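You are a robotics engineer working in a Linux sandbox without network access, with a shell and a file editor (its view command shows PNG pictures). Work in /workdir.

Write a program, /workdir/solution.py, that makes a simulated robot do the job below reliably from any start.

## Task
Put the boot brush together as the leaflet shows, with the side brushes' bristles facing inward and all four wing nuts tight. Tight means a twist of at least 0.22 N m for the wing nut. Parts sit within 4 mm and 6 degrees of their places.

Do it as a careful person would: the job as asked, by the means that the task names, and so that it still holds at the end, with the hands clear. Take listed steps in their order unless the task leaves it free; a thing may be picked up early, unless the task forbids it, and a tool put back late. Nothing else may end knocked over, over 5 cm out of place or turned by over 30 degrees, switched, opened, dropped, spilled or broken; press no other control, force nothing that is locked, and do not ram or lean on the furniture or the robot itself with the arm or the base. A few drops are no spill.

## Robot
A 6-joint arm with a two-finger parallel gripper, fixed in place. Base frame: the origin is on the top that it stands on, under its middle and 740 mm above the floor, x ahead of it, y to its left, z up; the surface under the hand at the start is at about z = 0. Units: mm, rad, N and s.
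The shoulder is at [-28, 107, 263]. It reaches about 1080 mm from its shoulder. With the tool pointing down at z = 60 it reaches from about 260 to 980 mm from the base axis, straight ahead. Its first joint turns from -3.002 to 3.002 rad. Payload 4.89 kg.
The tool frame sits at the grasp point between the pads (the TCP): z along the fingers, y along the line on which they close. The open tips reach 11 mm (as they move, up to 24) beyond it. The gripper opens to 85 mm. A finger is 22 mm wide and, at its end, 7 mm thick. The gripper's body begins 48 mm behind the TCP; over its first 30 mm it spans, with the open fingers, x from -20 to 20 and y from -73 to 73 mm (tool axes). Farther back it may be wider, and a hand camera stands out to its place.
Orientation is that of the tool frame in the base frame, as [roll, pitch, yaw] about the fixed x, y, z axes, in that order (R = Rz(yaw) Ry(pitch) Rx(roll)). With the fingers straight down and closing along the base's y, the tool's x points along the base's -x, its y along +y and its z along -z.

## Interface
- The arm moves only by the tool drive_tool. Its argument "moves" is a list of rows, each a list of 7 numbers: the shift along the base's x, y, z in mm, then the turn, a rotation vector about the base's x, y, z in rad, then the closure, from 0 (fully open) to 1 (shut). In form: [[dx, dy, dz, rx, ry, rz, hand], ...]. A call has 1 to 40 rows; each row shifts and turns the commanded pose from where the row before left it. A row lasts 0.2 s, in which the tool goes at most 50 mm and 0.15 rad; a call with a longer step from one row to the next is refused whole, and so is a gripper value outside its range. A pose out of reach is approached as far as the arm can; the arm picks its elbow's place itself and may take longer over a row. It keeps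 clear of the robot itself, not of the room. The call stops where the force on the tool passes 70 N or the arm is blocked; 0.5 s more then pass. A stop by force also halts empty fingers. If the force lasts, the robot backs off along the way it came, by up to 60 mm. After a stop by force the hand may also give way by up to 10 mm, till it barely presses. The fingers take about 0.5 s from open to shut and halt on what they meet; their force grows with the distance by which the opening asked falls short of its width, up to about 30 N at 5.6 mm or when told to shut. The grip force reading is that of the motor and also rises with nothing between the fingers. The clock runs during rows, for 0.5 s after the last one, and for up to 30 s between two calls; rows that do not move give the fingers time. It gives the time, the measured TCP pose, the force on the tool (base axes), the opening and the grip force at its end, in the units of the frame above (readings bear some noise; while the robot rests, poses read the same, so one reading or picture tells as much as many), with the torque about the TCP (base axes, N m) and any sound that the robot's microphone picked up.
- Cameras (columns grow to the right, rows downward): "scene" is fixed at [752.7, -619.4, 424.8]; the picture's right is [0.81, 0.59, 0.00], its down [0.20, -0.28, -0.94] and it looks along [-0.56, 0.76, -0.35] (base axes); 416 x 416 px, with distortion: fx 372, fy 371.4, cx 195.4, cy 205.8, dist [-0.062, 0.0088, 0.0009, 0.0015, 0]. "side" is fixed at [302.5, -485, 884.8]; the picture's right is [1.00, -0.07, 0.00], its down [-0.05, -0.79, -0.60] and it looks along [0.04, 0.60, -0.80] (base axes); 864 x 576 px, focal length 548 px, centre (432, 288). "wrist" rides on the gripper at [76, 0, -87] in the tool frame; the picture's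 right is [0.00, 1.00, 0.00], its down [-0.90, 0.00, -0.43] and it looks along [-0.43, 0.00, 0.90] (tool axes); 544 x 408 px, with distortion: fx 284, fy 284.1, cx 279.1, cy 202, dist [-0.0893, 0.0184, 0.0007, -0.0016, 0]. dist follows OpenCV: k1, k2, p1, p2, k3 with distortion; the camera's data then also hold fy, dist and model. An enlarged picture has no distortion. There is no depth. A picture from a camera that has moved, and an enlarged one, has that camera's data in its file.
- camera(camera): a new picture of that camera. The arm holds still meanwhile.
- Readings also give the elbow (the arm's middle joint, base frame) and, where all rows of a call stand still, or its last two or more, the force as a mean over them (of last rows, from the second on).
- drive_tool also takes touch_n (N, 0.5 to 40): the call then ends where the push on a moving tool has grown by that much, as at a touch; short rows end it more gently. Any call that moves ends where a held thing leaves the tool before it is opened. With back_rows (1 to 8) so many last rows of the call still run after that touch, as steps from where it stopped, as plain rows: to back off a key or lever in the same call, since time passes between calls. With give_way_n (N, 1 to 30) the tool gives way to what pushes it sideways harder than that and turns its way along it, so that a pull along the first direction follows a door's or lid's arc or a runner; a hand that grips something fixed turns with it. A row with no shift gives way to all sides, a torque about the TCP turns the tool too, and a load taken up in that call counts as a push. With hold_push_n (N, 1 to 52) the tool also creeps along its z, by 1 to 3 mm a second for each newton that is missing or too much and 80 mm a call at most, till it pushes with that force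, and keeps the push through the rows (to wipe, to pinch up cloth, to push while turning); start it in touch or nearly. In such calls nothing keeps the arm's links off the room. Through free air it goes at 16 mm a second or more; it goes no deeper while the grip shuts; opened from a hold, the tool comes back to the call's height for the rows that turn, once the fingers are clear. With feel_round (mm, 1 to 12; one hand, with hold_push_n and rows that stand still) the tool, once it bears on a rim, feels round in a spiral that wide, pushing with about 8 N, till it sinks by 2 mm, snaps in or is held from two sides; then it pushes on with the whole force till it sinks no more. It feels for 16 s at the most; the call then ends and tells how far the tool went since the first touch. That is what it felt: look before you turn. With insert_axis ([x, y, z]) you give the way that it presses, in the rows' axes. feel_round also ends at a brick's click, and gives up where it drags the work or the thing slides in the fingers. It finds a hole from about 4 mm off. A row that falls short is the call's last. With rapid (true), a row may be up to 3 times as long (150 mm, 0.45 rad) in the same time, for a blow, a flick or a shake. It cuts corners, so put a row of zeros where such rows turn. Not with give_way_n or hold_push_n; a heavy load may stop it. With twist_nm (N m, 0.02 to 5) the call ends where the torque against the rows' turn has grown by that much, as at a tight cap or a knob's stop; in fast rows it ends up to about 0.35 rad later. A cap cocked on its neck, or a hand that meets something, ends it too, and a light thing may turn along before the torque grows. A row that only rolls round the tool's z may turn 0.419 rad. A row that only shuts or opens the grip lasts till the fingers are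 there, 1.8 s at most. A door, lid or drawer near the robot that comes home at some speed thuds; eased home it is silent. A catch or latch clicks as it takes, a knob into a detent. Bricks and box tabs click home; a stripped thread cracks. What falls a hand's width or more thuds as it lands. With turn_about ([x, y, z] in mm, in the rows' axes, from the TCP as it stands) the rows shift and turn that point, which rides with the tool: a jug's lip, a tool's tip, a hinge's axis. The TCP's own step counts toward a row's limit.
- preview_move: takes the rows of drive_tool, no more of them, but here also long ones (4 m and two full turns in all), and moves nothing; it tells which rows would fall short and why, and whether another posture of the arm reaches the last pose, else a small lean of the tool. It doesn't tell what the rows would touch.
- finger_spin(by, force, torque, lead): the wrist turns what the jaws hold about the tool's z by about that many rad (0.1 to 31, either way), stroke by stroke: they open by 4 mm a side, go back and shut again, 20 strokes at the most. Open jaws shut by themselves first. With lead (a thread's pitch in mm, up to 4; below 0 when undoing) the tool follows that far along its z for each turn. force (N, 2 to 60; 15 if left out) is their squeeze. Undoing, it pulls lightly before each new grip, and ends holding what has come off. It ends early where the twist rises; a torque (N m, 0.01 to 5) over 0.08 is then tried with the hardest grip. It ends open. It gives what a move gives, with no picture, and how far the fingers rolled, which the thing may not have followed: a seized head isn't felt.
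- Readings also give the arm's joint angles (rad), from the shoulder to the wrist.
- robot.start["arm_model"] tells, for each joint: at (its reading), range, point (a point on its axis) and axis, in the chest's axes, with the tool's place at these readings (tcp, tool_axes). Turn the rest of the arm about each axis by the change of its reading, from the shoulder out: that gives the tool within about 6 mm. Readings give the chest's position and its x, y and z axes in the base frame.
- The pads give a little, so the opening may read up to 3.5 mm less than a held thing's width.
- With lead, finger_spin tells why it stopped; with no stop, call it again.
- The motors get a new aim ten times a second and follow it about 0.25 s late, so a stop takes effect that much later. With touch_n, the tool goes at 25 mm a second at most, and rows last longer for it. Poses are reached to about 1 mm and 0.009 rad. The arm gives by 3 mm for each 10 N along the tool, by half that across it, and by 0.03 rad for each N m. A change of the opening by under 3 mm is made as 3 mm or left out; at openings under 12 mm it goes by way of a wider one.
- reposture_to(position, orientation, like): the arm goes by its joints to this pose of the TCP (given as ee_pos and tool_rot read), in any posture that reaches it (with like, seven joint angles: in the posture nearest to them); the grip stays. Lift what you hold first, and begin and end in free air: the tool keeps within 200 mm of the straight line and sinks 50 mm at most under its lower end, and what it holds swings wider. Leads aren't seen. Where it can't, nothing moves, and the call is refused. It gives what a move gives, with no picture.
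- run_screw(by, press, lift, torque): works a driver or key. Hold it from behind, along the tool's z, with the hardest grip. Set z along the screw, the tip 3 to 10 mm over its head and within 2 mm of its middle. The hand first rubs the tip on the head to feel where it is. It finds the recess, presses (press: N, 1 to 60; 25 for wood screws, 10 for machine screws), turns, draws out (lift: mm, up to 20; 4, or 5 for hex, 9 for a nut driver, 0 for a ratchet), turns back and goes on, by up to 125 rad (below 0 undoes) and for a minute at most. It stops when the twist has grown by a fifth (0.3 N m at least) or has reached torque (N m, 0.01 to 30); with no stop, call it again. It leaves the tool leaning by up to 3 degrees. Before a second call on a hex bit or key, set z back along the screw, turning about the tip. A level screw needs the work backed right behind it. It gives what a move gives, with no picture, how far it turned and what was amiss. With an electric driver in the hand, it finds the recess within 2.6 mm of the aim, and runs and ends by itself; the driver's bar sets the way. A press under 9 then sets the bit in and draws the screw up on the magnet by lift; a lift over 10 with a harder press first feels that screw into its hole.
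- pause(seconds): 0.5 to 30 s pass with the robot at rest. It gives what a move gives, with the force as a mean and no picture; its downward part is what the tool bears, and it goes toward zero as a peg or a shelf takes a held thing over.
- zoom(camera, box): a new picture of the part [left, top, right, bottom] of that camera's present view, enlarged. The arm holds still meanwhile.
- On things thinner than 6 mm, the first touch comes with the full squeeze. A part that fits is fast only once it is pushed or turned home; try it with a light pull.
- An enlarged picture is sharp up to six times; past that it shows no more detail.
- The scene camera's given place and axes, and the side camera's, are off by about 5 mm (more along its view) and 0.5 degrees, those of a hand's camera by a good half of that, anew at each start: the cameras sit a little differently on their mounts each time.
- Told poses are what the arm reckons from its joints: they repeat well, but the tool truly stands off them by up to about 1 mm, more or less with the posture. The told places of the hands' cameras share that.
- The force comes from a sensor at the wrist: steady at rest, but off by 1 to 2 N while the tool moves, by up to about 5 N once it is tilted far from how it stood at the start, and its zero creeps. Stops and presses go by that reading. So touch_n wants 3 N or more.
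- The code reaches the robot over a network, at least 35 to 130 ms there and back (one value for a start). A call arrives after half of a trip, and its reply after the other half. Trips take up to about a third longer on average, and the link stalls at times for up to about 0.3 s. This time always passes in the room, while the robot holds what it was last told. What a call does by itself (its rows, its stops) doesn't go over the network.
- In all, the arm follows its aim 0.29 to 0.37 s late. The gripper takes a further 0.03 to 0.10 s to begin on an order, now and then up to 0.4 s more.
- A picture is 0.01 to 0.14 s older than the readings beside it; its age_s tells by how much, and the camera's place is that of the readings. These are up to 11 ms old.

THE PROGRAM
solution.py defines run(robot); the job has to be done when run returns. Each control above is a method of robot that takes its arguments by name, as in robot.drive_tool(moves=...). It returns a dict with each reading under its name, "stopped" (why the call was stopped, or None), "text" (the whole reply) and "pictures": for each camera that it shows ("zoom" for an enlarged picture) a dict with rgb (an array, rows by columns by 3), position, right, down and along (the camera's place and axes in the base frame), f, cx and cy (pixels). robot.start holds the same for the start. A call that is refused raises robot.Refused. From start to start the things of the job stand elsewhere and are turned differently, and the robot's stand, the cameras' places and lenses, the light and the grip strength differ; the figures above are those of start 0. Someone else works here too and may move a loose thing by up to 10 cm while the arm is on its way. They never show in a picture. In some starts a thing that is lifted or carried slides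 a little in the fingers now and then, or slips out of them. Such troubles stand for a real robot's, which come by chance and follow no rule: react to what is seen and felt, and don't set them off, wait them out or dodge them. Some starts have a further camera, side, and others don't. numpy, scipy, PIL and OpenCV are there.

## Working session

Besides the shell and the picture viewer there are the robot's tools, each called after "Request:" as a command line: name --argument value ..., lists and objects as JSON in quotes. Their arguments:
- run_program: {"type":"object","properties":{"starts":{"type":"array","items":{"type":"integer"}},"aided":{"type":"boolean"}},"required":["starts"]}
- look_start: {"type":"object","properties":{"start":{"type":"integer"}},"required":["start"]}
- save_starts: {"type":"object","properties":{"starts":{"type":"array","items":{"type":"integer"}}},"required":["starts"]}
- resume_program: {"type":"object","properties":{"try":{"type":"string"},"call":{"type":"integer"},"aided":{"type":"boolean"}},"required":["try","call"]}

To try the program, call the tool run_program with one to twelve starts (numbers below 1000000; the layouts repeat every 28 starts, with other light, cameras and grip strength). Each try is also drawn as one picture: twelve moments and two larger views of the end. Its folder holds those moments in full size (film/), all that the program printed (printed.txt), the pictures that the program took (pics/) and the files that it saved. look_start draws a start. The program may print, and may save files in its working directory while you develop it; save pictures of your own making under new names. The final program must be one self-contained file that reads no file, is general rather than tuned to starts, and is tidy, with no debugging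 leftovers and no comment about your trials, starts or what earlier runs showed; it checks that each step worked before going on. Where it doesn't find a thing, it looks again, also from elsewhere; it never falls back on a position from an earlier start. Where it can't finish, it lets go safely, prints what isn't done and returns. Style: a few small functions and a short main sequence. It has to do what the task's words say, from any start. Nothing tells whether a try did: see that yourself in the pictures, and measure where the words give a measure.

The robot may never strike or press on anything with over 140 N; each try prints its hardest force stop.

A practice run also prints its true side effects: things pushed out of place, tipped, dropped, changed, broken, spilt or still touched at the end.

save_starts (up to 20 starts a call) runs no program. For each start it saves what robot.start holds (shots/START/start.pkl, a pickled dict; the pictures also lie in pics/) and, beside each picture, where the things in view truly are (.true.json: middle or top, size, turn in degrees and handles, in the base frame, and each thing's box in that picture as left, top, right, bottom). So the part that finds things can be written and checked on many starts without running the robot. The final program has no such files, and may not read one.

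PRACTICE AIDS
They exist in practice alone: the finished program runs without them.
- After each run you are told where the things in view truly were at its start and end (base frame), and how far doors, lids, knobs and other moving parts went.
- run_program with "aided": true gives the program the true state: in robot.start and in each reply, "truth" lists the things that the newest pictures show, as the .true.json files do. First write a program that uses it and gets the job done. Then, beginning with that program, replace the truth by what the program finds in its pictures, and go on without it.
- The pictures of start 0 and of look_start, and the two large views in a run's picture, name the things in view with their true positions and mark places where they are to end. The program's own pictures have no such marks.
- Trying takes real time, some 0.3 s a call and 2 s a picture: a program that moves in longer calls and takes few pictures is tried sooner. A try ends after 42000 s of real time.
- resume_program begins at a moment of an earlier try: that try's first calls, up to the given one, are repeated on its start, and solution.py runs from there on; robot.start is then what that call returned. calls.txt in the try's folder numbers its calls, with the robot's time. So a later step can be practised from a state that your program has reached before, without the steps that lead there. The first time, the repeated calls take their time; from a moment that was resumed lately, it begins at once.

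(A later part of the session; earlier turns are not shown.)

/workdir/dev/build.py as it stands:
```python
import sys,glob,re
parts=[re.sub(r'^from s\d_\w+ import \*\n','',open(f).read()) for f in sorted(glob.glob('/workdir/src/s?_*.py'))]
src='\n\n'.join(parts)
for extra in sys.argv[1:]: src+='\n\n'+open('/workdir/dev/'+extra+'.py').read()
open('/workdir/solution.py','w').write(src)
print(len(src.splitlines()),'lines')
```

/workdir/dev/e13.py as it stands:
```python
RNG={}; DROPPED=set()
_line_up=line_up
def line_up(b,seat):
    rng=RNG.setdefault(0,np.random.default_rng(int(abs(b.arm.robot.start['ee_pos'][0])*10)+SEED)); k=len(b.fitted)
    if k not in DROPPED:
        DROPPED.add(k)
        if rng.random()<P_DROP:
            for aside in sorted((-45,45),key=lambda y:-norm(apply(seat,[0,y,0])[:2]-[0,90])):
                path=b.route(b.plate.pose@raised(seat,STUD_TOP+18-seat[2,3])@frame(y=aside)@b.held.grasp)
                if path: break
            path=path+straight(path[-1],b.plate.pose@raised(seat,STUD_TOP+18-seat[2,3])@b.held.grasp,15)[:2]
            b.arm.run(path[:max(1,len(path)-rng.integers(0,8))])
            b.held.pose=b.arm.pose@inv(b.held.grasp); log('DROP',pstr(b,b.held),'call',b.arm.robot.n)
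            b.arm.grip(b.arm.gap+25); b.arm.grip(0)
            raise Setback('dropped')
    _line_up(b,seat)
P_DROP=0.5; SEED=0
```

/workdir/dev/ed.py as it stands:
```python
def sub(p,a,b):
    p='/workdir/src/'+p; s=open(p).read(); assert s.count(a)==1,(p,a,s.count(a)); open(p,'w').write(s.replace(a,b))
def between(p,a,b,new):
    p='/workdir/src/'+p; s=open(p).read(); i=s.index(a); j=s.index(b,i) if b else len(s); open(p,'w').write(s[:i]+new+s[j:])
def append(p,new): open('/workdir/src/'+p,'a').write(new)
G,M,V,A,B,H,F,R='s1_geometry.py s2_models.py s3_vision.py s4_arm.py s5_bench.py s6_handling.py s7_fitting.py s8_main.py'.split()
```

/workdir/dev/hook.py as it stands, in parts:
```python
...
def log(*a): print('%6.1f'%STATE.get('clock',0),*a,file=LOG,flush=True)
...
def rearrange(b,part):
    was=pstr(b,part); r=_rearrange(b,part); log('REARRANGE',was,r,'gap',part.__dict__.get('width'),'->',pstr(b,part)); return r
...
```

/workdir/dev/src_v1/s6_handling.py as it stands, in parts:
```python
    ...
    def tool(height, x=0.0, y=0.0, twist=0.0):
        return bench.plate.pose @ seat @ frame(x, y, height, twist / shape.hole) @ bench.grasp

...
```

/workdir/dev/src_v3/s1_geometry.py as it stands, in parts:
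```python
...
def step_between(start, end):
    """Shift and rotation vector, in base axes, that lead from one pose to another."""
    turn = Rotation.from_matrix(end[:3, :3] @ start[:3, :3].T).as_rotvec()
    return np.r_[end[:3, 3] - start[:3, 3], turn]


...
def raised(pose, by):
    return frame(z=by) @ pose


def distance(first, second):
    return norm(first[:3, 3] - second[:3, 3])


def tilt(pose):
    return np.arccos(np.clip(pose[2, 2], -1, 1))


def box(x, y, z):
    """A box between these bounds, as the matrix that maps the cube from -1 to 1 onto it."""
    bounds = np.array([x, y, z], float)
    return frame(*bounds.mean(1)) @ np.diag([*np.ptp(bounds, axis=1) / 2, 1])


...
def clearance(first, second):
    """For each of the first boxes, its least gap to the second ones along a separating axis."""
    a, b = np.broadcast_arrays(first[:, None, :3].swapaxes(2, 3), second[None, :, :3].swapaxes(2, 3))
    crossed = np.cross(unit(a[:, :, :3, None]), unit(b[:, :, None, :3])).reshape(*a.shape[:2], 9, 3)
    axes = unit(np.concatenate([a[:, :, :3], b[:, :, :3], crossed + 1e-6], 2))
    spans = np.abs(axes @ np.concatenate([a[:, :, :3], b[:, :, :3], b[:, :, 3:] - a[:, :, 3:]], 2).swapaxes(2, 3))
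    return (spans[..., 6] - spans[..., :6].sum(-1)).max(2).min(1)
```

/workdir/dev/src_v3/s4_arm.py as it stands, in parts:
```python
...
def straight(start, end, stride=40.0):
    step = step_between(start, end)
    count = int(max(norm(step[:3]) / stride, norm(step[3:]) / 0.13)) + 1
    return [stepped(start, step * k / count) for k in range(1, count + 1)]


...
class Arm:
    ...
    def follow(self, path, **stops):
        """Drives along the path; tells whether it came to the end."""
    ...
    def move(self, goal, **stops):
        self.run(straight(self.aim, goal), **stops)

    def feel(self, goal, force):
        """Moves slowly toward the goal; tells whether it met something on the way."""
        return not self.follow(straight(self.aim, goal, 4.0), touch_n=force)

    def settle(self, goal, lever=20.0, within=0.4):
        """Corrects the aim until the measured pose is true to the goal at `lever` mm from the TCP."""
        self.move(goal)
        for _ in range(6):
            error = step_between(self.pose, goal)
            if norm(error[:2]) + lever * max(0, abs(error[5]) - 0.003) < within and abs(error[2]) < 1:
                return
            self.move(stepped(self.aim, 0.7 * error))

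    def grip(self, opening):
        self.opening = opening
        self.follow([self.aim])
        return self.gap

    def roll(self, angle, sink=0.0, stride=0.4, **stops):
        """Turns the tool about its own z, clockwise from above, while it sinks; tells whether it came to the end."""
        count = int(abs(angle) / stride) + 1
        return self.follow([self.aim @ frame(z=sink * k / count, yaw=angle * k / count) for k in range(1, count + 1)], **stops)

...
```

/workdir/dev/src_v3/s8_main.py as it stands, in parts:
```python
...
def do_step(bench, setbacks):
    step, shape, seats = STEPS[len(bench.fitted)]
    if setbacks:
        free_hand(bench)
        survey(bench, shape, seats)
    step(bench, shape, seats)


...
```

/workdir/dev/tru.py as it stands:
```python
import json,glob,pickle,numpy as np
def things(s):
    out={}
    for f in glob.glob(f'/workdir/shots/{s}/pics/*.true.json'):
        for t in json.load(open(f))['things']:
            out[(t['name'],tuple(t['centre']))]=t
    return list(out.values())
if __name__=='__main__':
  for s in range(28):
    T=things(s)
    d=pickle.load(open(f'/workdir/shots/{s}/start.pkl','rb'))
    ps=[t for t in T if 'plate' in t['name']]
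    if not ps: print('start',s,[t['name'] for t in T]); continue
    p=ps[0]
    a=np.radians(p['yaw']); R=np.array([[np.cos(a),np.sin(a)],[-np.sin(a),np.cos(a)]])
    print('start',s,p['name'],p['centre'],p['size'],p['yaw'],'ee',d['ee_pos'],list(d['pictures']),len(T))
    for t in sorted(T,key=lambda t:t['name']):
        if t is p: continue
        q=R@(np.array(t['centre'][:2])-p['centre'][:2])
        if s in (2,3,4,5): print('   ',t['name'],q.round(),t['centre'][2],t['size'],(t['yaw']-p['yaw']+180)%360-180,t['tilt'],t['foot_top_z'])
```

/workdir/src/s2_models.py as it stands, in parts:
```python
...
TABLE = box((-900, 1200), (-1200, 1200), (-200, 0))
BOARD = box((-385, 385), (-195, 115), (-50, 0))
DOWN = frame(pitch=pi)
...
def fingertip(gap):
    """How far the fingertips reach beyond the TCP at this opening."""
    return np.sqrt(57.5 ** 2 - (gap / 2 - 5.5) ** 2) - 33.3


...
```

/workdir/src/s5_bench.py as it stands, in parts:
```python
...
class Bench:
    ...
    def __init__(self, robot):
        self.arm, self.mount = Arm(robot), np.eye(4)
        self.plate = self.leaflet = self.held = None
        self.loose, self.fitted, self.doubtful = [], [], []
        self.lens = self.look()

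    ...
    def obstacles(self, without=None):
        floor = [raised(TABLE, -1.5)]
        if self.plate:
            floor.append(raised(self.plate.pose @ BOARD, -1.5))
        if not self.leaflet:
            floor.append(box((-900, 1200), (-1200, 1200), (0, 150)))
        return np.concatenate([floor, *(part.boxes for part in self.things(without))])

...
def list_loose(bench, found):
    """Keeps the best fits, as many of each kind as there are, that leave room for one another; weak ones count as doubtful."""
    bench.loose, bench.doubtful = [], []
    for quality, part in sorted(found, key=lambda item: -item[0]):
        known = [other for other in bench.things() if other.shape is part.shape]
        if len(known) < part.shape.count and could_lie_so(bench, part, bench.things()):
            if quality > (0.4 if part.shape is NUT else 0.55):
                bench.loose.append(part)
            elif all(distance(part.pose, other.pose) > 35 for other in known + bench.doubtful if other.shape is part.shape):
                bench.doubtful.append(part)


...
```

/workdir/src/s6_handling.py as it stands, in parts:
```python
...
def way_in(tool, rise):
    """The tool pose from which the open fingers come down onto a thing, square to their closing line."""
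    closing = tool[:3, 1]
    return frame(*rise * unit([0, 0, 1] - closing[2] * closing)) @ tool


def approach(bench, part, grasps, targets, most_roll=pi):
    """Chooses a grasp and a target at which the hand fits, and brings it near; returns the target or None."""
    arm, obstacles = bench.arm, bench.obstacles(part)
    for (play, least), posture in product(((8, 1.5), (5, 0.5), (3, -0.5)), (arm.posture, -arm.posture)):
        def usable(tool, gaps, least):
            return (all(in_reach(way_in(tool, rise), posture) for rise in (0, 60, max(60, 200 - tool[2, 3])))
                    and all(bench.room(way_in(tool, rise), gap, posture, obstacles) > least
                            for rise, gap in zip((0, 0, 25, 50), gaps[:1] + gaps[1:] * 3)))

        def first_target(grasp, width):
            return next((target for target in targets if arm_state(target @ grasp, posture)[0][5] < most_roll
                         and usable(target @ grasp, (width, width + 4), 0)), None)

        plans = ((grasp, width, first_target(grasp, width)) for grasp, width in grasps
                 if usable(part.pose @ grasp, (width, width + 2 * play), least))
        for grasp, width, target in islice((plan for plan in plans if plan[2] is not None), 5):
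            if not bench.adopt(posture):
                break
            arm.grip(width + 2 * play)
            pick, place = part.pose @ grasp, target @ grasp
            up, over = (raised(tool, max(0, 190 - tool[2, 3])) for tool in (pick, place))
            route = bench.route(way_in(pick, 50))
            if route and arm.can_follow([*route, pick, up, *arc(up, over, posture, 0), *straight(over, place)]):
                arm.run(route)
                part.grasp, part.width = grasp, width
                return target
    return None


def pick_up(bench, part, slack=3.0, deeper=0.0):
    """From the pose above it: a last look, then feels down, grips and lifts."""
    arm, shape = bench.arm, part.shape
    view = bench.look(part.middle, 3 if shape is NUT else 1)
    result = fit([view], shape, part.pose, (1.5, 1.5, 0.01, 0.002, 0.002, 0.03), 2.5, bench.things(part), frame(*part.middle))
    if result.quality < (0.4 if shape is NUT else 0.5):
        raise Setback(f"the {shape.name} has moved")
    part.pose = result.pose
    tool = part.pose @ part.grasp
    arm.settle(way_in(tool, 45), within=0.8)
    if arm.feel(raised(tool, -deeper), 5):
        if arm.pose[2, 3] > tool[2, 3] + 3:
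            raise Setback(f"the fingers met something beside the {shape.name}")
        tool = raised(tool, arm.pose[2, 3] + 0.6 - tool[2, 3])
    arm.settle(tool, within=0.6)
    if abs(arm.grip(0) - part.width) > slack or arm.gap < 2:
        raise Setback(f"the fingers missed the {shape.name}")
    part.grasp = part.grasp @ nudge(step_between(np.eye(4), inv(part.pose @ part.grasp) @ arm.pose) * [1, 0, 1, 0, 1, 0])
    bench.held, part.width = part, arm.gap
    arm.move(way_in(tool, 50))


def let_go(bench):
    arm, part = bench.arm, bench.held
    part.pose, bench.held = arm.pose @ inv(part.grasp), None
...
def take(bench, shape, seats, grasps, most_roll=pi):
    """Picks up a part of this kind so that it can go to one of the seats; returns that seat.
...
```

Request:
run_program --starts '[78,32,36,37,42,44,55]'

```text
start 78: the program ran to its end; ended at 2475 s after 1767 calls; force stops 0; side effects: none; picture: runs/022_start78/film.png
truly, at the start (base frame, mm): mud scraper bar middle [471.0, -34.0, 29.0], turned 144.0 degrees; sole brush middle [260.0, 90.0, 28.0], turned -45.0 degrees; sole brush middle [76.0, 253.0, 28.0], turned -45.0 degrees; sole brush middle [393.0, -173.0, 25.0], turned -170.0 degrees; spacer rail middle [236.0, 341.0, 24.0], turned 147.0 degrees; side brush middle [194.0, 407.0, 32.0], turned -45.0 degrees; top bar middle [138.0, 463.0, 15.0], turned -45.0 degrees; spacer rail middle [520.0, 81.0, 24.0], turned -45.0 degrees; side brush middle [576.0, 25.0, 32.0], turned 135.0 degrees; top bar middle [633.0, -32.0, 15.0], turned -45.0 degrees; wing nut middle [6.0, 258.0, 9.0], turned 128.0 degrees; wing nut middle [-30.0, 358.0, 8.0], turned 29.0 degrees; wing nut middle [41.0, 376.0, 18.0], turned 46.0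 degrees; wing nut middle [166.0, 265.0, 19.0], turned 45.0 degrees; boot brush plate middle [364.0, 194.0, 67.0], turned -45.0 degrees; boot brush leaflet middle [527.0, 357.0, 133.0], turned -45.0 degrees
truly, at the end (base frame, mm): mud scraper bar middle [314.0, 143.0, 37.0], turned 135.0 degrees; sole brush middle [376.0, 205.0, 36.0], turned -46.0 degrees; sole brush middle [409.0, 238.0, 36.0], turned 134.0 degrees; sole brush middle [342.0, 171.0, 36.0], turned 134.0 degrees; spacer rail middle [303.0, 280.0, 46.0], turned 135.0 degrees; side brush middle [312.0, 269.0, 83.0], turned -46.0 degrees; top bar middle [303.0, 280.0, 112.0], turned -46.0 degrees; spacer rail middle [449.0, 130.0, 46.0], turned -46.0 degrees; side brush middle [439.0, 141.0, 83.0], turned 134.0 degrees; top bar middle [450.0, 130.0, 112.0], turned -46.0 degrees; wing nut middle [415.0, 96.0, 128.0], turned 165.0 degrees; wing nut middle [484.0, 164.0, 128.0], turned -166.0 degrees; wing nut middle [337.0, 314.0, 128.0], turned -141.0 degrees; wing nut middle [268.0, 246.0, 128.0], turned 17.0 degrees; boot brush plate middle [365.0, 195.0, 67.0], turned -46.0 degrees; blue work board middle [335.0, 166.0, 5.0], turned -45.0 degrees
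Setback: a move ended early (stopped in row 2: the held thing left the tool; the commanded pose is now the measured one)
Setback: the side brush has moved
Setback: a move ended early (stopped in row 2: the held thing left the tool; the commanded pose is now the measured one)
Setback: the fingers met something beside the wing nut
Setback: the fingers met something beside the wing nut
Setback: the fingers met something beside the wing nut
Setback: the fingers met something beside the wing nut
Setback: no wing nut can be taken
The boot brush is assembled.
real 3516 s, cpu 816 s, sim 2475 s, 238 pictures

start 32: the program ran to its end; ended at 1398 s after 936 calls; force stops 1, the hardest at 70 N; side effects: none; picture: runs/022_start32/film.png
truly, at the start (base frame, mm): mud scraper bar middle [350.0, -160.0, 20.0], turned 145.0 degrees; sole brush middle [224.0, 125.0, 28.0], turned -45.0 degrees; sole brush middle [41.0, 288.0, 28.0], turned -45.0 degrees; sole brush middle [387.0, -58.0, 28.0], turned -45.0 degrees; spacer rail middle [216.0, 385.0, 24.0], turned -45.0 degrees; side brush middle [159.0, 442.0, 32.0], turned -45.0 degrees; top bar middle [103.0, 499.0, 15.0], turned -45.0 degrees; spacer rail middle [484.0, 117.0, 24.0], turned -45.0 degrees; side brush middle [541.0, 60.0, 32.0], turned 135.0 degrees; top bar middle [591.0, -31.0, 15.0], turned -58.0 degrees; wing nut middle [33.0, 389.0, 18.0], turned -17.0 degrees; wing nut middle [178.0, 562.0, 8.0], turned -29.0 degrees; wing nut middle [92.0, 339.0, 19.0], turned 45.0 degrees; wing nut middle [122.0, 305.0, 18.0], turned -82.0 degrees
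truly, at the end (base frame, mm): mud scraper bar middle [275.0, 180.0, 37.0], turned 135.0 degrees; sole brush middle [338.0, 242.0, 36.0], turned -46.0 degrees; sole brush middle [304.0, 208.0, 36.0], turned -46.0 degrees; sole brush middle [372.0, 275.0, 36.0], turned 135.0 degrees; spacer rail middle [264.0, 316.0, 46.0], turned -45.0 degrees; side brush middle [275.0, 306.0, 83.0], turned -45.0 degrees; top bar middle [264.0, 316.0, 112.0], turned -45.0 degrees; spacer rail middle [413.0, 166.0, 46.0], turned -46.0 degrees; side brush middle [402.0, 177.0, 83.0], turned 134.0 degrees; top bar middle [412.0, 166.0, 112.0], turned -45.0 degrees; wing nut middle [378.0, 133.0, 128.0], turned 8.0 degrees; wing nut middle [446.0, 200.0, 128.0], turned 12.0 degrees; wing nut middle [230.0, 282.0, 128.0], turned -136.0 degrees; wing nut middle [299.0, 349.0, 128.0], turned -77.0 degrees; boot brush plate middle [328.0, 231.0, 67.0], turned -45.0 degrees; blue work board middle [300.0, 202.0, 5.0], turned -45.0 degrees
Setback: a move ended early (stopped in row 9: the held thing left the tool; the commanded pose is now the measured one)
The boot brush is assembled.
real 2151 s, cpu 210 s, sim 1398 s, 114 pictures

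start 36: the program ran to its end; ended at 1639 s after 1102 calls; force stops 0; side effects: none; picture: runs/022_start36/film.png
truly, at the start (base frame, mm): mud scraper bar middle [456.0, -25.0, 29.0], turned -45.0 degrees; sole brush middle [224.0, 125.0, 28.0], turned -45.0 degrees; sole brush middle [41.0, 288.0, 28.0], turned -45.0 degrees; sole brush middle [386.0, -152.0, 26.0], turned 48.0 degrees; spacer rail middle [216.0, 385.0, 24.0], turned -45.0 degrees; side brush middle [159.0, 442.0, 32.0], turned -45.0 degrees; top bar middle [103.0, 498.0, 15.0], turned -45.0 degrees; spacer rail middle [479.0, 109.0, 24.0], turned 128.0 degrees; side brush middle [597.0, 92.0, 32.0], turned 131.0 degrees; top bar middle [544.0, -15.0, 15.0], turned -150.0 degrees; wing nut middle [33.0, 430.0, 18.0], turned -18.0 degrees; wing nut middle [-68.0, 296.0, 9.0], turned 79.0 degrees; wing nut middle [100.0, 350.0, 18.0], turned -178.0 degrees; wing nut middle [163.0, 310.0, 18.0], turned -51.0 degrees; boot brush plate middle [329.0, 230.0, 67.0], turned -45.0 degrees; blue work board middle [301.0, 201.0, 5.0], turned -45.0 degrees
truly, at the end (base frame, mm): mud scraper bar middle [277.0, 179.0, 37.0], turned 135.0 degrees; sole brush middle [339.0, 242.0, 36.0], turned 135.0 degrees; sole brush middle [372.0, 276.0, 36.0], turned -45.0 degrees; sole brush middle [305.0, 207.0, 36.0], turned -45.0 degrees; spacer rail middle [265.0, 315.0, 46.0], turned -45.0 degrees; side brush middle [274.0, 304.0, 83.0], turned -45.0 degrees; top bar middle [265.0, 315.0, 112.0], turned -45.0 degrees; spacer rail middle [414.0, 168.0, 46.0], turned 135.0 degrees; side brush middle [403.0, 178.0, 83.0], turned 136.0 degrees; top bar middle [414.0, 168.0, 112.0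], turned 135.0 degrees; wing nut middle [380.0, 133.0, 128.0], turned -169.0 degrees; wing nut middle [447.0, 201.0, 128.0], turned -167.0 degrees; wing nut middle [298.0, 349.0, 128.0], turned 40.0 degrees; wing nut middle [230.0, 281.0, 128.0], turned -131.0 degrees; boot brush plate middle [328.0, 230.0, 67.0], turned -45.0 degrees; blue work board middle [301.0, 202.0, 5.0], turned -45.0 degrees
Setback: a move ended early (stopped in row 1: the held thing left the tool; the commanded pose is now the measured one)
Setback: a move ended early (stopped in row 2: the held thing left the tool; the commanded pose is now the measured one)
The boot brush is assembled.
real 2365 s, cpu 246 s, sim 1639 s, 133 pictures

start 37: the program ran to its end; ended at 1249 s after 825 calls; force stops 0; side effects: none; picture: runs/022_start37/film.png
truly, at the start (base frame, mm): mud scraper bar middle [456.0, -25.0, 29.0], turned -45.0 degrees; sole brush middle [224.0, 125.0, 28.0], turned -45.0 degrees; sole brush middle [41.0, 288.0, 28.0], turned -45.0 degrees; sole brush middle [374.0, -155.0, 25.0], turned 22.0 degrees; spacer rail middle [228.0, 401.0, 24.0], turned 156.0 degrees; side brush middle [145.0, 455.0, 32.0], turned -41.0 degrees; top bar middle [148.0, 561.0, 15.0], turned 128.0 degrees; spacer rail middle [484.0, 117.0, 24.0], turned -45.0 degrees; side brush middle [541.0, 60.0, 32.0], turned 135.0 degrees; top bar middle [653.0, 57.0, 15.0], turned 114.0 degrees; wing nut middle [14.0, 417.0, 19.0], turned 45.0 degrees; wing nut middle [53.0, 378.0, 19.0], turned 45.0 degrees; wing nut middle [92.0, 339.0, 19.0], turned 45.0 degrees; wing nut middle [131.0, 322.0, 18.0], turned 31.0 degrees; boot brush leaflet middle [491.0, 392.0, 133.0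], turned -45.0 degrees; boot brush plate middle [329.0, 230.0, 67.0], turned -45.0 degrees
truly, at the end (base frame, mm): mud scraper bar middle [278.0, 178.0, 37.0], turned -45.0 degrees; sole brush middle [338.0, 241.0, 36.0], turned 135.0 degrees; sole brush middle [373.0, 274.0, 36.0], turned -45.0 degrees; sole brush middle [305.0, 206.0, 36.0], turned -45.0 degrees; spacer rail middle [265.0, 315.0, 46.0], turned 135.0 degrees; side brush middle [276.0, 303.0, 83.0], turned -45.0 degrees; top bar middle [265.0, 315.0, 112.0], turned 135.0 degrees; spacer rail middle [414.0, 166.0, 46.0], turned -45.0 degrees; side brush middle [403.0, 177.0, 83.0], turned 135.0 degrees; top bar middle [413.0, 165.0, 112.0], turned 135.0 degrees; wing nut middle [379.0, 132.0, 128.0], turned -166.0 degrees; wing nut middle [299.0, 348.0, 128.0], turned -134.0 degrees; wing nut middle [231.0, 281.0, 128.0], turned -140.0 degrees; wing nut middle [447.0, 200.0, 128.0], turned -168.0 degrees; boot brush plate middle [329.0, 230.0, 67.0], turned -45.0 degrees; blue work board middle [300.0, 201.0, 5.0], turned -45.0 degrees
The boot brush is assembled.
real 1894 s, cpu 118 s, sim 1249 s, 95 pictures

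start 42: the program ran to its end; ended at 1293 s after 913 calls; force stops 2, the hardest at 81 N; side effects: none; picture: runs/022_start42/film.png
truly, at the start (base frame, mm): mud scraper bar middle [491.0, -60.0, 29.0], turned -45.0 degrees; sole brush middle [260.0, 90.0, 28.0], turned -45.0 degrees; sole brush middle [76.0, 253.0, 28.0], turned -45.0 degrees; sole brush middle [423.0, -93.0, 28.0], turned -45.0 degrees; spacer rail middle [251.0, 350.0, 24.0], turned -45.0 degrees; side brush middle [203.0, 430.0, 32.0], turned -34.0 degrees; top bar middle [138.0, 463.0, 15.0], turned -45.0 degrees; spacer rail middle [520.0, 81.0, 24.0], turned -45.0 degrees; side brush middle [601.0, 23.0, 32.0], turned -46.0 degrees; top bar middle [633.0, -32.0, 15.0], turned -45.0 degrees; wing nut middle [27.0, 414.0, 8.0], turned 52.0 degrees; wing nut middle [88.0, 343.0, 19.0], turned 45.0 degrees; wing nut middle [119.0, 283.0, 18.0], turned -155.0 degrees; wing nut middle [166.0, 265.0, 19.0], turned 45.0 degrees; boot brush plate middle [364.0, 194.0, 67.0], turned -45.0 degrees
truly, at the end (base frame, mm): mud scraper bar middle [314.0, 144.0, 37.0], turned 135.0 degrees; sole brush middle [375.0, 206.0, 36.0], turned -45.0 degrees; sole brush middle [410.0, 240.0, 36.0], turned 135.0 degrees; sole brush middle [342.0, 172.0, 36.0], turned -45.0 degrees; spacer rail middle [303.0, 281.0, 46.0], turned -46.0 degrees; side brush middle [313.0, 270.0, 83.0], turned -45.0 degrees; top bar middle [302.0, 281.0, 112.0], turned -45.0 degrees; spacer rail middle [450.0, 131.0, 46.0], turned -45.0 degrees; side brush middle [440.0, 142.0, 83.0], turned 135.0 degrees; top bar middle [449.0, 131.0, 112.0], turned -45.0 degrees; wing nut middle [483.0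, 165.0, 128.0], turned -170.0 degrees; wing nut middle [336.0, 314.0, 128.0], turned -139.0 degrees; wing nut middle [415.0, 97.0, 128.0], turned 160.0 degrees; wing nut middle [268.0, 247.0, 128.0], turned 17.0 degrees; boot brush plate middle [365.0, 195.0, 67.0], turned -45.0 degrees; blue work board middle [336.0, 167.0, 5.0], turned -45.0 degrees
Setback: no wing nut can be taken
The boot brush is assembled.
real 2022 s, cpu 183 s, sim 1293 s, 111 pictures

start 44: the program ran to its end; ended at 1507 s after 1196 calls; force stops 0; side effects: none; picture: runs/022_start44/film.png
truly, at the start (base frame, mm): mud scraper bar middle [295.0, -179.0, 20.0], turned 97.0 degrees; sole brush middle [224.0, 125.0, 28.0], turned -45.0 degrees; sole brush middle [41.0, 288.0, 28.0], turned -45.0 degrees; sole brush middle [387.0, -58.0, 28.0], turned -45.0 degrees; spacer rail middle [216.0, 385.0, 24.0], turned -45.0 degrees; side brush middle [159.0, 442.0, 32.0], turned -45.0 degrees; top bar middle [103.0, 498.0, 15.0], turned -45.0 degrees; spacer rail middle [484.0, 117.0, 24.0], turned -45.0 degrees; side brush middle [485.0, 4.0, 32.0], turned -64.0 degrees; top bar middle [598.0, 3.0, 15.0], turned -45.0 degrees; wing nut middle [65.0, 363.0, 18.0], turned -117.0 degrees; wing nut middle [-45.0, 277.0, 9.0], turned -33.0 degrees; wing nut middle [92.0, 339.0, 19.0], turned 45.0 degrees; wing nut middle [131.0, 300.0, 19.0], turned 45.0 degrees; boot brush leaflet middle [491.0, 392.0, 133.0], turned -45.0 degrees; folded green t-shirt middle [484.0, 757.0, 36.0], turned 136.0 degrees
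truly, at the end (base frame, mm): mud scraper bar middle [278.0, 178.0, 37.0], turned 135.0 degrees; sole brush middle [340.0, 241.0, 36.0], turned 135.0 degrees; sole brush middle [374.0, 274.0, 36.0], turned -45.0 degrees; sole brush middle [306.0, 206.0, 36.0], turned 135.0 degrees; spacer rail middle [266.0, 314.0, 46.0], turned -45.0 degrees; side brush middle [277.0, 305.0, 83.0], turned -45.0 degrees; top bar middle [266.0, 315.0, 112.0], turned -45.0 degrees; spacer rail middle [414.0, 165.0, 46.0], turned -45.0 degrees; side brush middle [404.0, 176.0, 83.0], turned 134.0 degrees; top bar middle [414.0, 166.0, 112.0], turned -45.0 degrees; wing nut middle [380.0, 132.0, 128.0], turned -166.0 degrees; wing nut middle [448.0, 199.0, 128.0], turned 10.0 degrees; wing nut middle [300.0, 348.0, 128.0], turned -137.0 degrees; wing nut middle [232.0, 281.0, 128.0], turned 45.0 degrees; boot brush plate middle [329.0, 229.0, 67.0], turned -45.0 degrees; blue work board middle [301.0, 201.0, 5.0], turned -45.0 degrees
Setback: a move ended early (stopped in row 2: the held thing left the tool; the commanded pose is now the measured one)
Setback: the fingers missed the wing nut
The boot brush is assembled.
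real 2217 s, cpu 270 s, sim 1507 s, 127 pictures

start 55: the program ran to its end; ended at 1389 s after 916 calls; force stops 0; side effects: none; picture: runs/022_start55/film.png
truly, at the start (base frame, mm): mud scraper bar middle [489.0, -49.0, 29.0], turned 121.0 degrees; sole brush middle [224.0, 125.0, 28.0], turned -45.0 degrees; sole brush middle [41.0, 288.0, 28.0], turned -45.0 degrees; sole brush middle [332.0, -112.0, 25.0], turned -98.0 degrees; spacer rail middle [216.0, 385.0, 24.0], turned -45.0 degrees; side brush middle [173.0, 441.0, 32.0], turned 146.0 degrees; top bar middle [103.0, 498.0, 15.0], turned -45.0 degrees; spacer rail middle [484.0, 117.0, 24.0], turned -45.0 degrees; side brush middle [562.0, 86.0, 32.0], turned 148.0 degrees; top bar middle [598.0, 3.0, 15.0], turned -45.0 degrees; wing nut middle [-6.0, 430.0, 18.0], turned -138.0 degrees; wing nut middle [30.0, 384.0, 18.0], turned -111.0 degrees; wing nut middle [79.0, 344.0, 18.0], turned 10.0 degrees; wing nut middle [131.0, 300.0, 19.0], turned 45.0 degrees; boot brush leaflet middle [491.0, 392.0, 133.0], turned -45.0 degrees; boot brush plate middle [329.0, 230.0, 67.0], turned -45.0 degrees
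truly, at the end (base frame, mm): mud scraper bar middle [277.0, 178.0, 37.0], turned -45.0 degrees; sole brush middle [340.0, 240.0, 36.0], turned -45.0 degrees; sole brush middle [374.0, 274.0, 36.0], turned -45.0 degrees; sole brush middle [306.0, 206.0, 36.0], turned 135.0 degrees; spacer rail middle [265.0, 314.0, 46.0], turned -45.0 degrees; side brush middle [276.0, 303.0, 83.0], turned -45.0 degrees; top bar middle [266.0, 315.0, 112.0], turned -45.0 degrees; spacer rail middle [414.0, 165.0, 46.0], turned -45.0 degrees; side brush middle [403.0, 176.0, 83.0], turned 135.0 degrees; top bar middle [414.0, 166.0, 112.0], turned -45.0 degrees; wing nut middle [448.0, 199.0, 128.0], turned 5.0 degrees; wing nut middle [380.0, 132.0, 128.0], turned -174.0 degrees; wing nut middle [300.0, 348.0, 128.0], turned -153.0 degrees; wing nut middle [232.0, 281.0, 128.0], turned 44.0 degrees; boot brush plate middle [329.0, 229.0, 67.0], turned -45.0 degrees; blue work board middle [300.0, 201.0, 5.0], turned -45.0 degrees
The boot brush is assembled.
real 2149 s, cpu 133 s, sim 1389 s, 98 pictures
```

```bash
cd /workdir; cat > dev/cl.sh <<'E'
sed 's/\/do_step.*//; s/rearrange\/rearrange.*/rearrange/; s/\/take.*/\/take/; s/runs.0.._start//; s/stopped in row/row/; s/: the force on the tool changed//; s/drive_tool//; s/, /,/g; s/  */ /g; s/; the commanded pose is now the measured one//; s/touch_n/t/; s/'"'"'//g' | cut -c1-${1:-190}
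E
for s in 32 42; do echo == $s; grep -n "passed\|70 N\|force on the tool [^c]\|blocked" runs/022_start$s/log.txt | bash dev/cl.sh; grep -n -i "force\|stop" runs/022_start$s/calls.txt | head -5; done; grep -h -o "\-> stopped in row [0-9]*: .\{25\}" runs/022_start*/log.txt | sed 's/row [0-9]*//' | sort | uniq -c; python3 - <<'E'
import re,glob
for f in sorted(glob.glob('/workdir/runs/02[12]_start*/log.txt')):
    for l in open(f):
        m=re.search(r'F \[(.*?)\]',l)
        if m and max(abs(float(x)) for x in m.group(1).split(','))>14: print(f[14:25],re.sub(r'/do_step.*','',l.strip())[:200])
E
```

```text
== 32
215:1092.9 #738 {} -> row 1: the force on the tool passed i [183.1,565.9,31.9] F [-2.3,-0.6,-0.1] M [0.02,-0.29,0.06] gap 11.8 grip/pick_up/rearrange
== 42
28: 168.7 #106 {t: 10} -> row 27: the force on the tool passed [407.4,241.5,63.6] F [-2.0,-0.4,-0.7] M [0.07,-0.17,-0.08] gap 30.0 slide_on/fit_bar
29: 169.9 #107 {t: 20} -> row 3: the force on the tool passed i [407.7,242.3,60.4] F [-3.1,-1.1,0.0] M [0.01,-0.29,-0.19] gap 30.0 slide_on/fit_bar
    161 -> stopped in : the force on the tool cha
      3 -> stopped in : the force on the tool pas
      6 -> stopped in : the held thing left the t
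     28 -> stopped in : the torque grew by the am
```

```bash
cd /workdir; for s in 78 32 36 42 44; do echo == $s; grep "SETBACK\|REARRANGE\|SURVEY\|FAILED" runs/022_start$s/log.txt | tail -n +2 | bash dev/cl.sh 150; done
```

```text
== 78
 241.4 SETBACK a move ended early (row 2: the held thing left the tool) pick_up/take
 293.3 SURVEY shots 33 cpu 56 spac(-190,13,0.1|103|0) spac(189,30,0.7|90|0)
 499.5 SETBACK the side brush has moved pick_up/take
 552.9 SURVEY shots 64 cpu 58 side(172,23,0.7|82|0)
 685.3 SETBACK a move ended early (row 2: the held thing left the tool) pick_up/take
 740.2 SURVEY shots 90 cpu 59 top (351,31,-0.3|89|0)
1015.4 REARRANGE wing(-357,-102,0.3|91|90) True gap 27.1 -> wing(-318,-98,0.0|126|24)
1195.7 SETBACK the fingers met something beside the wing nut pick_up/rearrange
1268.7 SURVEY shots 126 cpu 82 wing(-297,-213,-7.1|171|92)
1334.3 SETBACK the fingers met something beside the wing nut pick_up/rearrange
1409.1 SURVEY shots 142 cpu 80 wing(-296,-214,-7.7|171|91)
1475.2 SETBACK the fingers met something beside the wing nut pick_up/rearrange
1547.9 SURVEY shots 158 cpu 79 wing(-297,-213,-7.3|173|93)
1612.9 SETBACK the fingers met something beside the wing nut pick_up/rearrange
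1686.3 SURVEY shots 174 cpu 81 wing(-297,-215,-9.5|172|108)
1773.6 REARRANGE wing(-296,-213,-8.5|173|90) True gap 41.6 -> wing(-318,-98,0.0|135|24)
1950.8 INSPECT-FAILED wing(-397,-333,0.2|-110|89) shots 196
1967.4 INSPECT-FAILED wing(-461,-245,0.2|41|90) shots 198
1999.5 INSPECT-FAILED wing(463,230,-0.2|-144|89) shots 200
2021.6 INSPECT-FAILED wing(467,115,-3.5|172|0) shots 202
2047.9 INSPECT-FAILED wing(-467,204,-9.6|94|19) shots 204
2071.6 INSPECT-FAILED wing(-467,84,-4.7|46|90) shots 206
2071.6 SETBACK no wing nut can be taken take/fit_nut
2156.3 SURVEY shots 208 cpu 67 wing(-394,-167,-8.0|73|97)
2225.1 REARRANGE wing(-394,-166,-9.6|74|89) True gap 19.6 -> wing(-324,-94,0.0|29|89)
2269.6 REARRANGE wing(-324,-105,0.4|-33|90) True gap 28.3 -> wing(-322,-100,0.0|100|24)
== 32
 681.2 REARRANGE wing(-201,-91,0.4|-37|90) True gap 28.5 -> wing(-199,-44,-0.0|145|24)
 908.9 REARRANGE wing(-320,-95,-0.4|28|90) True gap 28.1 -> wing(-321,-100,-0.0|81|24)
1096.2 SETBACK a move ended early (row 9: the held thing left the tool) go/set_down/rearrange
1151.9 SURVEY shots 87 cpu 73 wing(-314,37,0.1|39|92)
1221.4 REARRANGE wing(-314,37,-0.2|40|89) True gap 28.1 -> wing(-322,60,0.0|79|24)
== 36
 491.6 SETBACK a move ended early (row 1: the held thing left the tool) go/line_up/fit_bar
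 574.0 SURVEY shots 58 cpu 53 top (325,-21,0.2|164|0)
 677.5 SETBACK a move ended early (row 2: the held thing left the tool) pick_up/rearrange
 734.2 SURVEY shots 79 cpu 62 wing(-173,-67,0.3|6|90) wing(-350,-65,-0.4|27|90) wing(-244,-76,0.3|-133|90) wing(-327,-234,-9.9|124|80)
 818.5 REARRANGE wing(-173,-68,-0.1|6|90) True gap 28.1 -> wing(-199,11,0.0|124|23)
1041.6 REARRANGE wing(-244,-75,-0.2|-133|89) True gap 28.1 -> wing(-242,-45,0.0|99|23)
1231.0 REARRANGE wing(-349,-66,-0.2|27|90) True gap 27.6 -> wing(-321,-45,0.0|81|24)
1431.6 REARRANGE wing(-328,-234,-8.6|124|89) True gap 41.6 -> wing(-320,-156,0.0|-179|23)
== 42
 777.0 REARRANGE wing(-234,-110,-1.2|-109|89) True gap 27.6 -> wing(-239,-44,0.0|145|24)
 923.3 SETBACK no wing nut can be taken take/fit_nut
 993.8 SURVEY shots 81 cpu 79 wing(-395,-86,-10.2|98|90)
1062.2 REARRANGE wing(-395,-85,-9.6|97|90) True gap 13.6 -> wing(-326,-95,-0.0|52|90)
1101.3 REARRANGE wing(-321,-98,-0.5|133|91) True gap 16.0 -> wing(-322,-100,0.0|80|25)
== 44
 297.3 SETBACK a move ended early (row 2: the held thing left the tool) pick_up/take
 372.6 SURVEY shots 38 cpu 59 spac(185,29,-0.3|92|0)
 951.5 SETBACK the fingers missed the wing nut pick_up/rearrange
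1028.2 SURVEY shots 91 cpu 82 wing(-297,-230,-7.5|12|91) wing(-233,-70,-0.4|97|90)
1094.9 REARRANGE wing(-233,-71,-1.0|98|89) True gap 40.8 -> wing(-241,-45,-0.0|81|24)
1297.3 REARRANGE wing(-298,-230,-8.7|11|89) True gap 41.6 -> wing(-320,-156,0.0|179|23)
```

```bash
cd /workdir; sed -n '20,33p' runs/022_start42/log.txt | bash dev/cl.sh; echo; sed -n '210,217p' runs/022_start32/log.txt | bash dev/cl.sh; echo; grep -B3 "SETBACK the fingers m" runs/022_start{78,44}/log.txt | grep -v "^--" | bash dev/cl.sh 150; grep "slide_on" runs/022_start*/log.txt | grep "touch_n': [12]0" | awk '{print $1, $3,$5,$6,$9,$10}' | grep -c .; grep "touch_n': 20" runs/02[12]_start*/log.txt | grep slide_on | bash dev/cl.sh
```

```text
 141.1 fit sole brush [22] q 0.86 d [-0.19 0.58 0. 0. 0. 0.04] [pick_up,take]
 145.2 #92 {t: 5} -> [77.9,251.8,52.1] F [0.3,-0.5,0.2] M [0.1,0.0,0.0] gap 46.1 pick_up/take
 155.4 fit sole brush [23] q 0.85 d [ 0.6 0.56 -0.35 0.1 0.22 0.16] [measure_hold,line_up]
 155.4 fit sole brush [23] q 0.86 d [0.84 0.6 0.27 0.07 0.06 0.2 ] [measure_hold,line_up]
 155.4 fit plate [23] q 0.88 d [ 0.02 0.2 -0.02 0. 0. -0.04] [measure_plate,line_up]
 155.4 fit plate [23] q 0.88 d [ 0.02 0.18 -0.02 0. -0. -0.05] [measure_plate,line_up]
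 155.4 fit plate [23] q 0.88 d [ 0.02 0.18 -0.02 0. -0. -0.06] [measure_plate,line_up]
 162.6 #105 {t: 12} -> [407.0,241.3,162.7] F [-2.1,-0.3,-0.4] M [0.04,-0.17,-0.08] gap 30.0 slide_on/fit_bar
 168.7 #106 {t: 10} -> row 27: the force on the tool passed [407.4,241.5,63.6] F [-2.0,-0.4,-0.7] M [0.07,-0.17,-0.08] gap 30.0 slide_on/fit_bar
 169.9 #107 {t: 20} -> row 3: the force on the tool passed i [407.7,242.3,60.4] F [-3.1,-1.1,0.0] M [0.01,-0.29,-0.19] gap 30.0 slide_on/fit_bar
 173.2 #109 {t: 15} -> [407.9,242.2,86.0] F [-2.4,-0.1,0.0] M [0.06,-0.22,-0.12] gap 35.1 let_go/fit_bar
 174.1 fit sole brush [24] q 0.77 d [ 0.29 1.37 0.09 -0.09 -0.07 -0.13] [confirm,fit_bar]
 174.1 FITTED sole brush call 111 real 335
 180.3 INSPECT sole(245,-163,-0.3|0|0) shots 25

1066.0 fit wing nut [83] q 0.39 d [ 0.09 -0.35 -1.57 0.02 -0.2 0.53] [confirm,fit_nut]
1066.0 FITTED wing nut call 721 real 1660
1072.0 INSPECT wing(-342,129,-9.0|15|91) shots 84
1085.1 fit wing nut [86] q 0.72 d [ 0.14 0.04 0.12 -0.22 0.76 -0.03] [pick_up,rearrange]
1089.8 #735 {t: 5} -> [183.5,565.5,31.4] F [-2.1,0.2,-0.2] M [-0.03,-0.28,0.05] gap 55.9 pick_up/rearrange
1092.9 #738 {} -> row 1: the force on the tool passed i [183.1,565.9,31.9] F [-2.3,-0.6,-0.1] M [0.02,-0.29,0.06] gap 11.8 grip/pick_up/rearrange
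1096.2 #741 {} -> row 9: the held thing left the tool; [154.2,497.6,95.3] F [-2.7,0.3,-1.0] M [-0.03,-0.34,-0.01] gap 0.0 go/set_down/rearrange
1096.2 SETBACK a move ended early (row 9: the held thing left the tool) go/set_down/rearrange

78/log.txt-1182.4 INSPECT wing(-295,-214,-8.6|173|89) shots 123
78/log.txt-1190.6 fit wing nut [125] q 0.54 d [ 0.76 -0.06 -0.11 -0.06 -0.82 -0.01] [pick_up,rearrange]
78/log.txt-1195.7 #779 {t: 5} -> row 13 [9.0,258.7,29.5] F [0.2,0.0,1.3] M [0.02,-0.06,0.0] gap 57.3 pick_up/rearrange
78/log.txt:1195.7 SETBACK the fingers met something beside the wing nut pick_up/rearrange
78/log.txt-1309.1 INSPECT wing(-296,-213,-8.4|173|89) shots 139
78/log.txt-1330.4 fit wing nut [141] q 0.58 d [ 1.58 -0.05 -0.52 -0.01 -0.57 -0. ] [pick_up,rearrange]
78/log.txt-1334.3 #900 {t: 5} -> row 12 [8.4,258.7,30.2] F [0.2,-0.2,1.6] M [0.05,-0.09,0.0] gap 57.3 pick_up/rearrange
78/log.txt:1334.3 SETBACK the fingers met something beside the wing nut pick_up/rearrange
78/log.txt-1449.5 INSPECT wing(-296,-213,-8.2|173|89) shots 155
78/log.txt-1471.2 fit wing nut [157] q 0.57 d [ 1.09 -0.03 -0.63 -0.02 -0.6 -0.01] [pick_up,rearrange]
78/log.txt-1475.2 #1021 {t: 5} -> row 12 [8.2,258.7,30.2] F [0.2,-0.1,1.8] M [0.05,-0.1,-0.02] gap 57.5 pick_up/rearrange
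78/log.txt:1475.2 SETBACK the fingers met something beside the wing nut pick_up/rearrange
78/log.txt-1588.3 INSPECT wing(-296,-213,-8.3|173|89) shots 171
78/log.txt-1608.9 fit wing nut [173] q 0.58 d [ 1.7 -0.06 -0.59 -0.02 -0.68 -0.01] [pick_up,rearrange]
78/log.txt-1612.9 #1142 {t: 5} -> row 12 [8.0,258.5,29.9] F [0.5,-0.5,1.7] M [0.08,-0.07,-0.02] gap 57.5 pick_up/rearrange
78/log.txt:1612.9 SETBACK the fingers met something beside the wing nut pick_up/rearrange
44/log.txt- 936.4 INSPECT wing(-279,-91,-0.4|-71|89) shots 88
44/log.txt- 944.7 fit wing nut [90] q 0.65 d [ 0.06 -0.02 -0.04 -0.18 -0.57 -0.01] [pick_up,rearrange]
44/log.txt- 949.0 #719 {t: 5} -> row 12 [64.8,368.4,34.5] F [-0.4,1.2,0.9] M [-0.1,-0.07,0.0] gap 56.8 pick_up/rearrange
44/log.txt: 951.5 SETBACK the fingers missed the wing nut pick_up/rearrange
73
33/log.txt:2412.5 #1754 {t: 20} -> row 4 [271.7,-46.0,63.9] F [-2.4,-0.6,-3.5] M [0.11,-0.34,-0.21] gap 16.1 slide_on/fit_bar
45/log.txt: 248.8 #137 {t: 20} -> [426.4,85.6,55.8] F [-0.4,0.0,6.1] M [0.14,0.05,0.14] gap 30.0 slide_on/fit_bar
45/log.txt: 388.9 #241 {t: 20} -> [416.9,162.7,94.5] F [-1.1,0.0,2.3] M [0.07,-0.08,0.05] gap 53.6 slide_on/fit_bar
50/log.txt: 178.7 #109 {t: 20} -> row 3 [407.7,240.3,61.9] F [4.1,-2.7,-2.5] M [0.49,0.23,0.09] gap 30.1 slide_on/fit_bar
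42/log.txt: 169.9 #107 {t: 20} -> row 3: the force on the tool passed i [407.7,242.3,60.4] F [-3.1,-1.1,0.0] M [0.01,-0.29,-0.19] gap 30.0 slide_on/fit_bar
44/log.txt: 501.2 #390 {t: 20} -> row 2 [276.3,304.4,106.3] F [0.3,0.1,1.3] M [-0.03,0.04,0.01] gap 53.6 slide_on/fit_bar
55/log.txt: 381.5 #271 {t: 20} -> [275.4,305.0,93.5] F [-0.1,0.1,-0.9] M [0.0,-0.02,-0.02] gap 53.6 slide_on/fit_bar
```

```bash
cd /workdir; grep -m1 SURVEY runs/022_start42/log.txt | cut -c1-520; grep -B4 -m1 "SETBACK" runs/022_start42/log.txt | bash dev/cl.sh; cd dev; python3 - <<'E'
from tru import *
for s in range(28):
    T=things(s); B=[t for t in T if 'board' in t['name']]; P=[t for t in T if 'plate' in t['name']]
    if B and P and s%3==0: 
        a=np.radians(P[0]['yaw']); R=np.array([[np.cos(a),np.sin(a)],[-np.sin(a),np.cos(a)]]); print(s,B[0]['size'],(R@(np.array(B[0]['centre'][:2])-P[0]['centre'][:2])).round(1))
E
grep -h "confirm" ../runs/02[12]_start*/log.txt | grep "wing nut" | awk '{k=$1; q=$0; sub(/.* q /,"",q); q=q+0; if(q>m[k])m[k]=q} END{for(k in m)printf "%.2f ",m[k]}' | tr ' ' '\n' | sort | tr '\n' ' '
```

```text
  49.7 SURVEY shots 6 cpu 41 spac(-190,30,-0.8|89|0) side(288,45,-0.0|-91|0) mud (271,-90,-0.9|0|0) side(-282,52,-0.7|-79|0) spac(190,30,-0.1|90|0) sole(0,-148,-1.4|0|0) sole(245,-163,-0.7|0|0) sole(-245,-162,-1.2|0|0) top (350,30,0.2|90|0) top (-351,30,-1.5|90|0) wing(-235,-111,-0.1|-110|98) wing(-190,-90,-1.6|90|0) wing(-300,-90,-1.8|90|0)
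 923.3 fit wing nut [80] q 0.74 d [ 0.13 -0.49 -0.38 -0.07 0.67 -4.12] [confirm,fit_nut]
 923.3 fit wing nut [80] q 0.48 d [ 0.11 -0.54 -0.41 0.05 0.22 0.15] [confirm,fit_nut]
 923.3 fit wing nut [80] q 0.45 d [ 0.12 -0.66 -0.05 0.04 1.16 -0.91] [confirm,fit_nut]
 923.3 FITTED wing nut call 632 real 1487
 923.3 SETBACK no wing nut can be taken take/fit_nut
9 [770.0, 310.0, 9.0] [ -0.  -39.6]
0.60 0.64 0.68 0.68 0.69 0.69 0.69 0.69 0.70 0.71 0.71 0.71 0.72 0.72 0.72 0.73 0.73 0.73 0.73 0.74 0.74 0.74 0.74 0.74 0.74 0.75 0.75 0.75 0.75 0.75 0.76 0.77 0.77 0.77 0.77 0.77 0.78 0.78 0.78 0.78 0.78 0.81 
```

```bash
cd /workdir/dev; cat > p1.py <<'E'
from ed import *
between(A,'    def feel(','    def settle(','''    def feel(self, goal, force):
        """Moves slowly toward the goal, and creeps the last bit; tells whether it met something on the way."""
        path = straight(self.aim, goal, 1.5)
        return not self.follow(path[-9::-3][::-1] + path[-8:], touch_n=force)

''')
sub(A,'''    def roll(self''','''    def close(self):
        """Shuts the fingers in short steps, so that nothing is flicked away."""
        while self.opening > 16 and self.gap < self.opening + 2:
            self.grip(self.opening - 4.5)
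        return self.grip(0)

    def roll(self''')
sub(H,'''    arm.settle(way_in(tool, 45), within=0.8)
''','''    bench.failed_picks.append(tool)
    arm.settle(way_in(tool, 45), within=0.8)
''')
sub(H,'''        tool = raised(tool, arm.pose[2, 3] + 0.6 - tool[2, 3])
''','''        tool = raised(tool, arm.pose[2, 3] - tool[2, 3] + fingertip(part.width) - fingertip(arm.gap) + 0.3)
''')
sub(H,'if abs(arm.grip(0) - part.width) > slack','if abs(arm.close() - part.width) > slack')
sub(H,'''    arm.move(way_in(tool, 50))


def let_go''','''    arm.move(way_in(tool, 50))
    bench.failed_picks.pop()


def let_go''')
sub(H,'''    arm, obstacles = bench.arm, bench.obstacles(part)
    for (play, least), posture''','''    arm, obstacles = bench.arm, bench.obstacles(part)
    grasps = sorted(grasps, key=lambda item: sum(is_alike(part.pose @ item[0], tool) for tool in bench.failed_picks))
    for (play, least), posture''')
sub(G,'''def tilt(pose):''','''def is_alike(first, second):
    return distance(first, second) < 4 and norm(step_between(first, second)[3:]) < 0.1


def tilt(pose):''')
sub(B,'self.loose, self.fitted, self.doubtful = [], [], []','self.loose, self.fitted, self.doubtful, self.failed_picks = [], [], [], []')
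sub(B,'floor.append(raised(self.plate.pose @ BOARD, -1.5))','floor.append(raised(self.plate.pose @ BOARD, -1.5))')
sub(M,'BOARD = box((-385, 385), (-195, 115), (-50, 0))','BOARD = box((-387, 387), (-197, 117), (-50, 0))')
sub(B,'''    bench.loose, bench.doubtful = [], []
    for quality, part in sorted(found, key=lambda item: -item[0]):
''','''    bench.loose, bench.doubtful, board = [], [], (bench.plate.pose @ BOARD)[None]
    for quality, part in sorted(found, key=lambda item: max(0, clearance(board, item[1].boxes)[0]) / 600 - item[0]):
''')
E
python3 p1.py; sed -n '/^def approach/,/^def let_go/p' ../src/s6_handling.py
```

```text
def approach(bench, part, grasps, targets, most_roll=pi):
    """Chooses a grasp and a target at which the hand fits, and brings it near; returns the target or None."""
    arm, obstacles = bench.arm, bench.obstacles(part)
    grasps = sorted(grasps, key=lambda item: sum(is_alike(part.pose @ item[0], tool) for tool in bench.failed_picks))
    for (play, least), posture in product(((8, 1.5), (5, 0.5), (3, -0.5)), (arm.posture, -arm.posture)):
        def usable(tool, gaps, least):
            return (all(in_reach(way_in(tool, rise), posture) for rise in (0, 60, max(60, 200 - tool[2, 3])))
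                    and all(bench.room(way_in(tool, rise), gap, posture, obstacles) > least
                            for rise, gap in zip((0, 0, 25, 50), gaps[:1] + gaps[1:] * 3)))

        def first_target(grasp, width):
            return next((target for target in targets if arm_state(target @ grasp, posture)[0][5] < most_roll
                         and usable(target @ grasp, (width, width + 4), 0)), None)

        plans = ((grasp, width, first_target(grasp, width)) for grasp, width in grasps
                 if usable(part.pose @ grasp, (width, width + 2 * play), least))
        for grasp, width, target in islice((plan for plan in plans if plan[2] is not None), 5):
            if not bench.adopt(posture):
                break
            arm.grip(width + 2 * play)
            pick, place = part.pose @ grasp, target @ grasp
            up, over = (raised(tool, max(0, 190 - tool[2, 3])) for tool in (pick, place))
            route = bench.route(way_in(pick, 50))
            if route and arm.can_follow([*route, pick, up, *arc(up, over, posture, 0), *straight(over, place)]):
                arm.run(route)
                part.grasp, part.width = grasp, width
                return target
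    return None


def pick_up(bench, part, slack=3.0, deeper=0.0):
    """From the pose above it: a last look, then feels down, grips and lifts."""
    arm, shape = bench.arm, part.shape
    view = bench.look(part.middle, 3 if shape is NUT else 1)
    result = fit([view], shape, part.pose, (1.5, 1.5, 0.01, 0.002, 0.002, 0.03), 2.5, bench.things(part), frame(*part.middle))
    if result.quality < (0.4 if shape is NUT else 0.5):
        raise Setback(f"the {shape.name} has moved")
    part.pose = result.pose
    tool = part.pose @ part.grasp
    bench.failed_picks.append(tool)
    arm.settle(way_in(tool, 45), within=0.8)
    if arm.feel(raised(tool, -deeper), 5):
        if arm.pose[2, 3] > tool[2, 3] + 3:
            raise Setback(f"the fingers met something beside the {shape.name}")
        tool = raised(tool, arm.pose[2, 3] - tool[2, 3] + fingertip(part.width) - fingertip(arm.gap) + 0.3)
    arm.settle(tool, within=0.6)
    if abs(arm.close() - part.width) > slack or arm.gap < 2:
        raise Setback(f"the fingers missed the {shape.name}")
    part.grasp = part.grasp @ nudge(step_between(np.eye(4), inv(part.pose @ part.grasp) @ arm.pose) * [1, 0, 1, 0, 1, 0])
    bench.held, part.width = part, arm.gap
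    arm.move(way_in(tool, 50))
    bench.failed_picks.pop()


def let_go(bench):
```

```bash
cd /workdir/dev; cat > p1.py <<'E'
from ed import *
sub(H,'''    grasps = sorted(grasps, key=lambda item: sum(is_alike(part.pose @ item[0], tool) for tool in bench.failed_picks))
''','''    failures = [sum(is_alike(part.pose @ grasp, tool) for tool in bench.failed_picks) for grasp, _ in grasps]
    grasps = [grasp for allowed in (0, 1) for grasp, count in zip(grasps, failures) if count == allowed]
''')
E
python3 p1.py; cd ..; python3 dev/build.py; cd dev; (python3 off.py $(seq 0 13) > o1.txt &  python3 off.py $(seq 14 27) > o2.txt; wait); cat o1.txt o2.txt | grep -c . ; grep FAIL o1.txt o2.txt | cut -c1-300; sed -i 's/P_DROP=0.5/P_DROP=0.4/' e13.py; cd ..; python3 dev/build.py hook e13
```

```text
1312 lines
28
1403 lines
```

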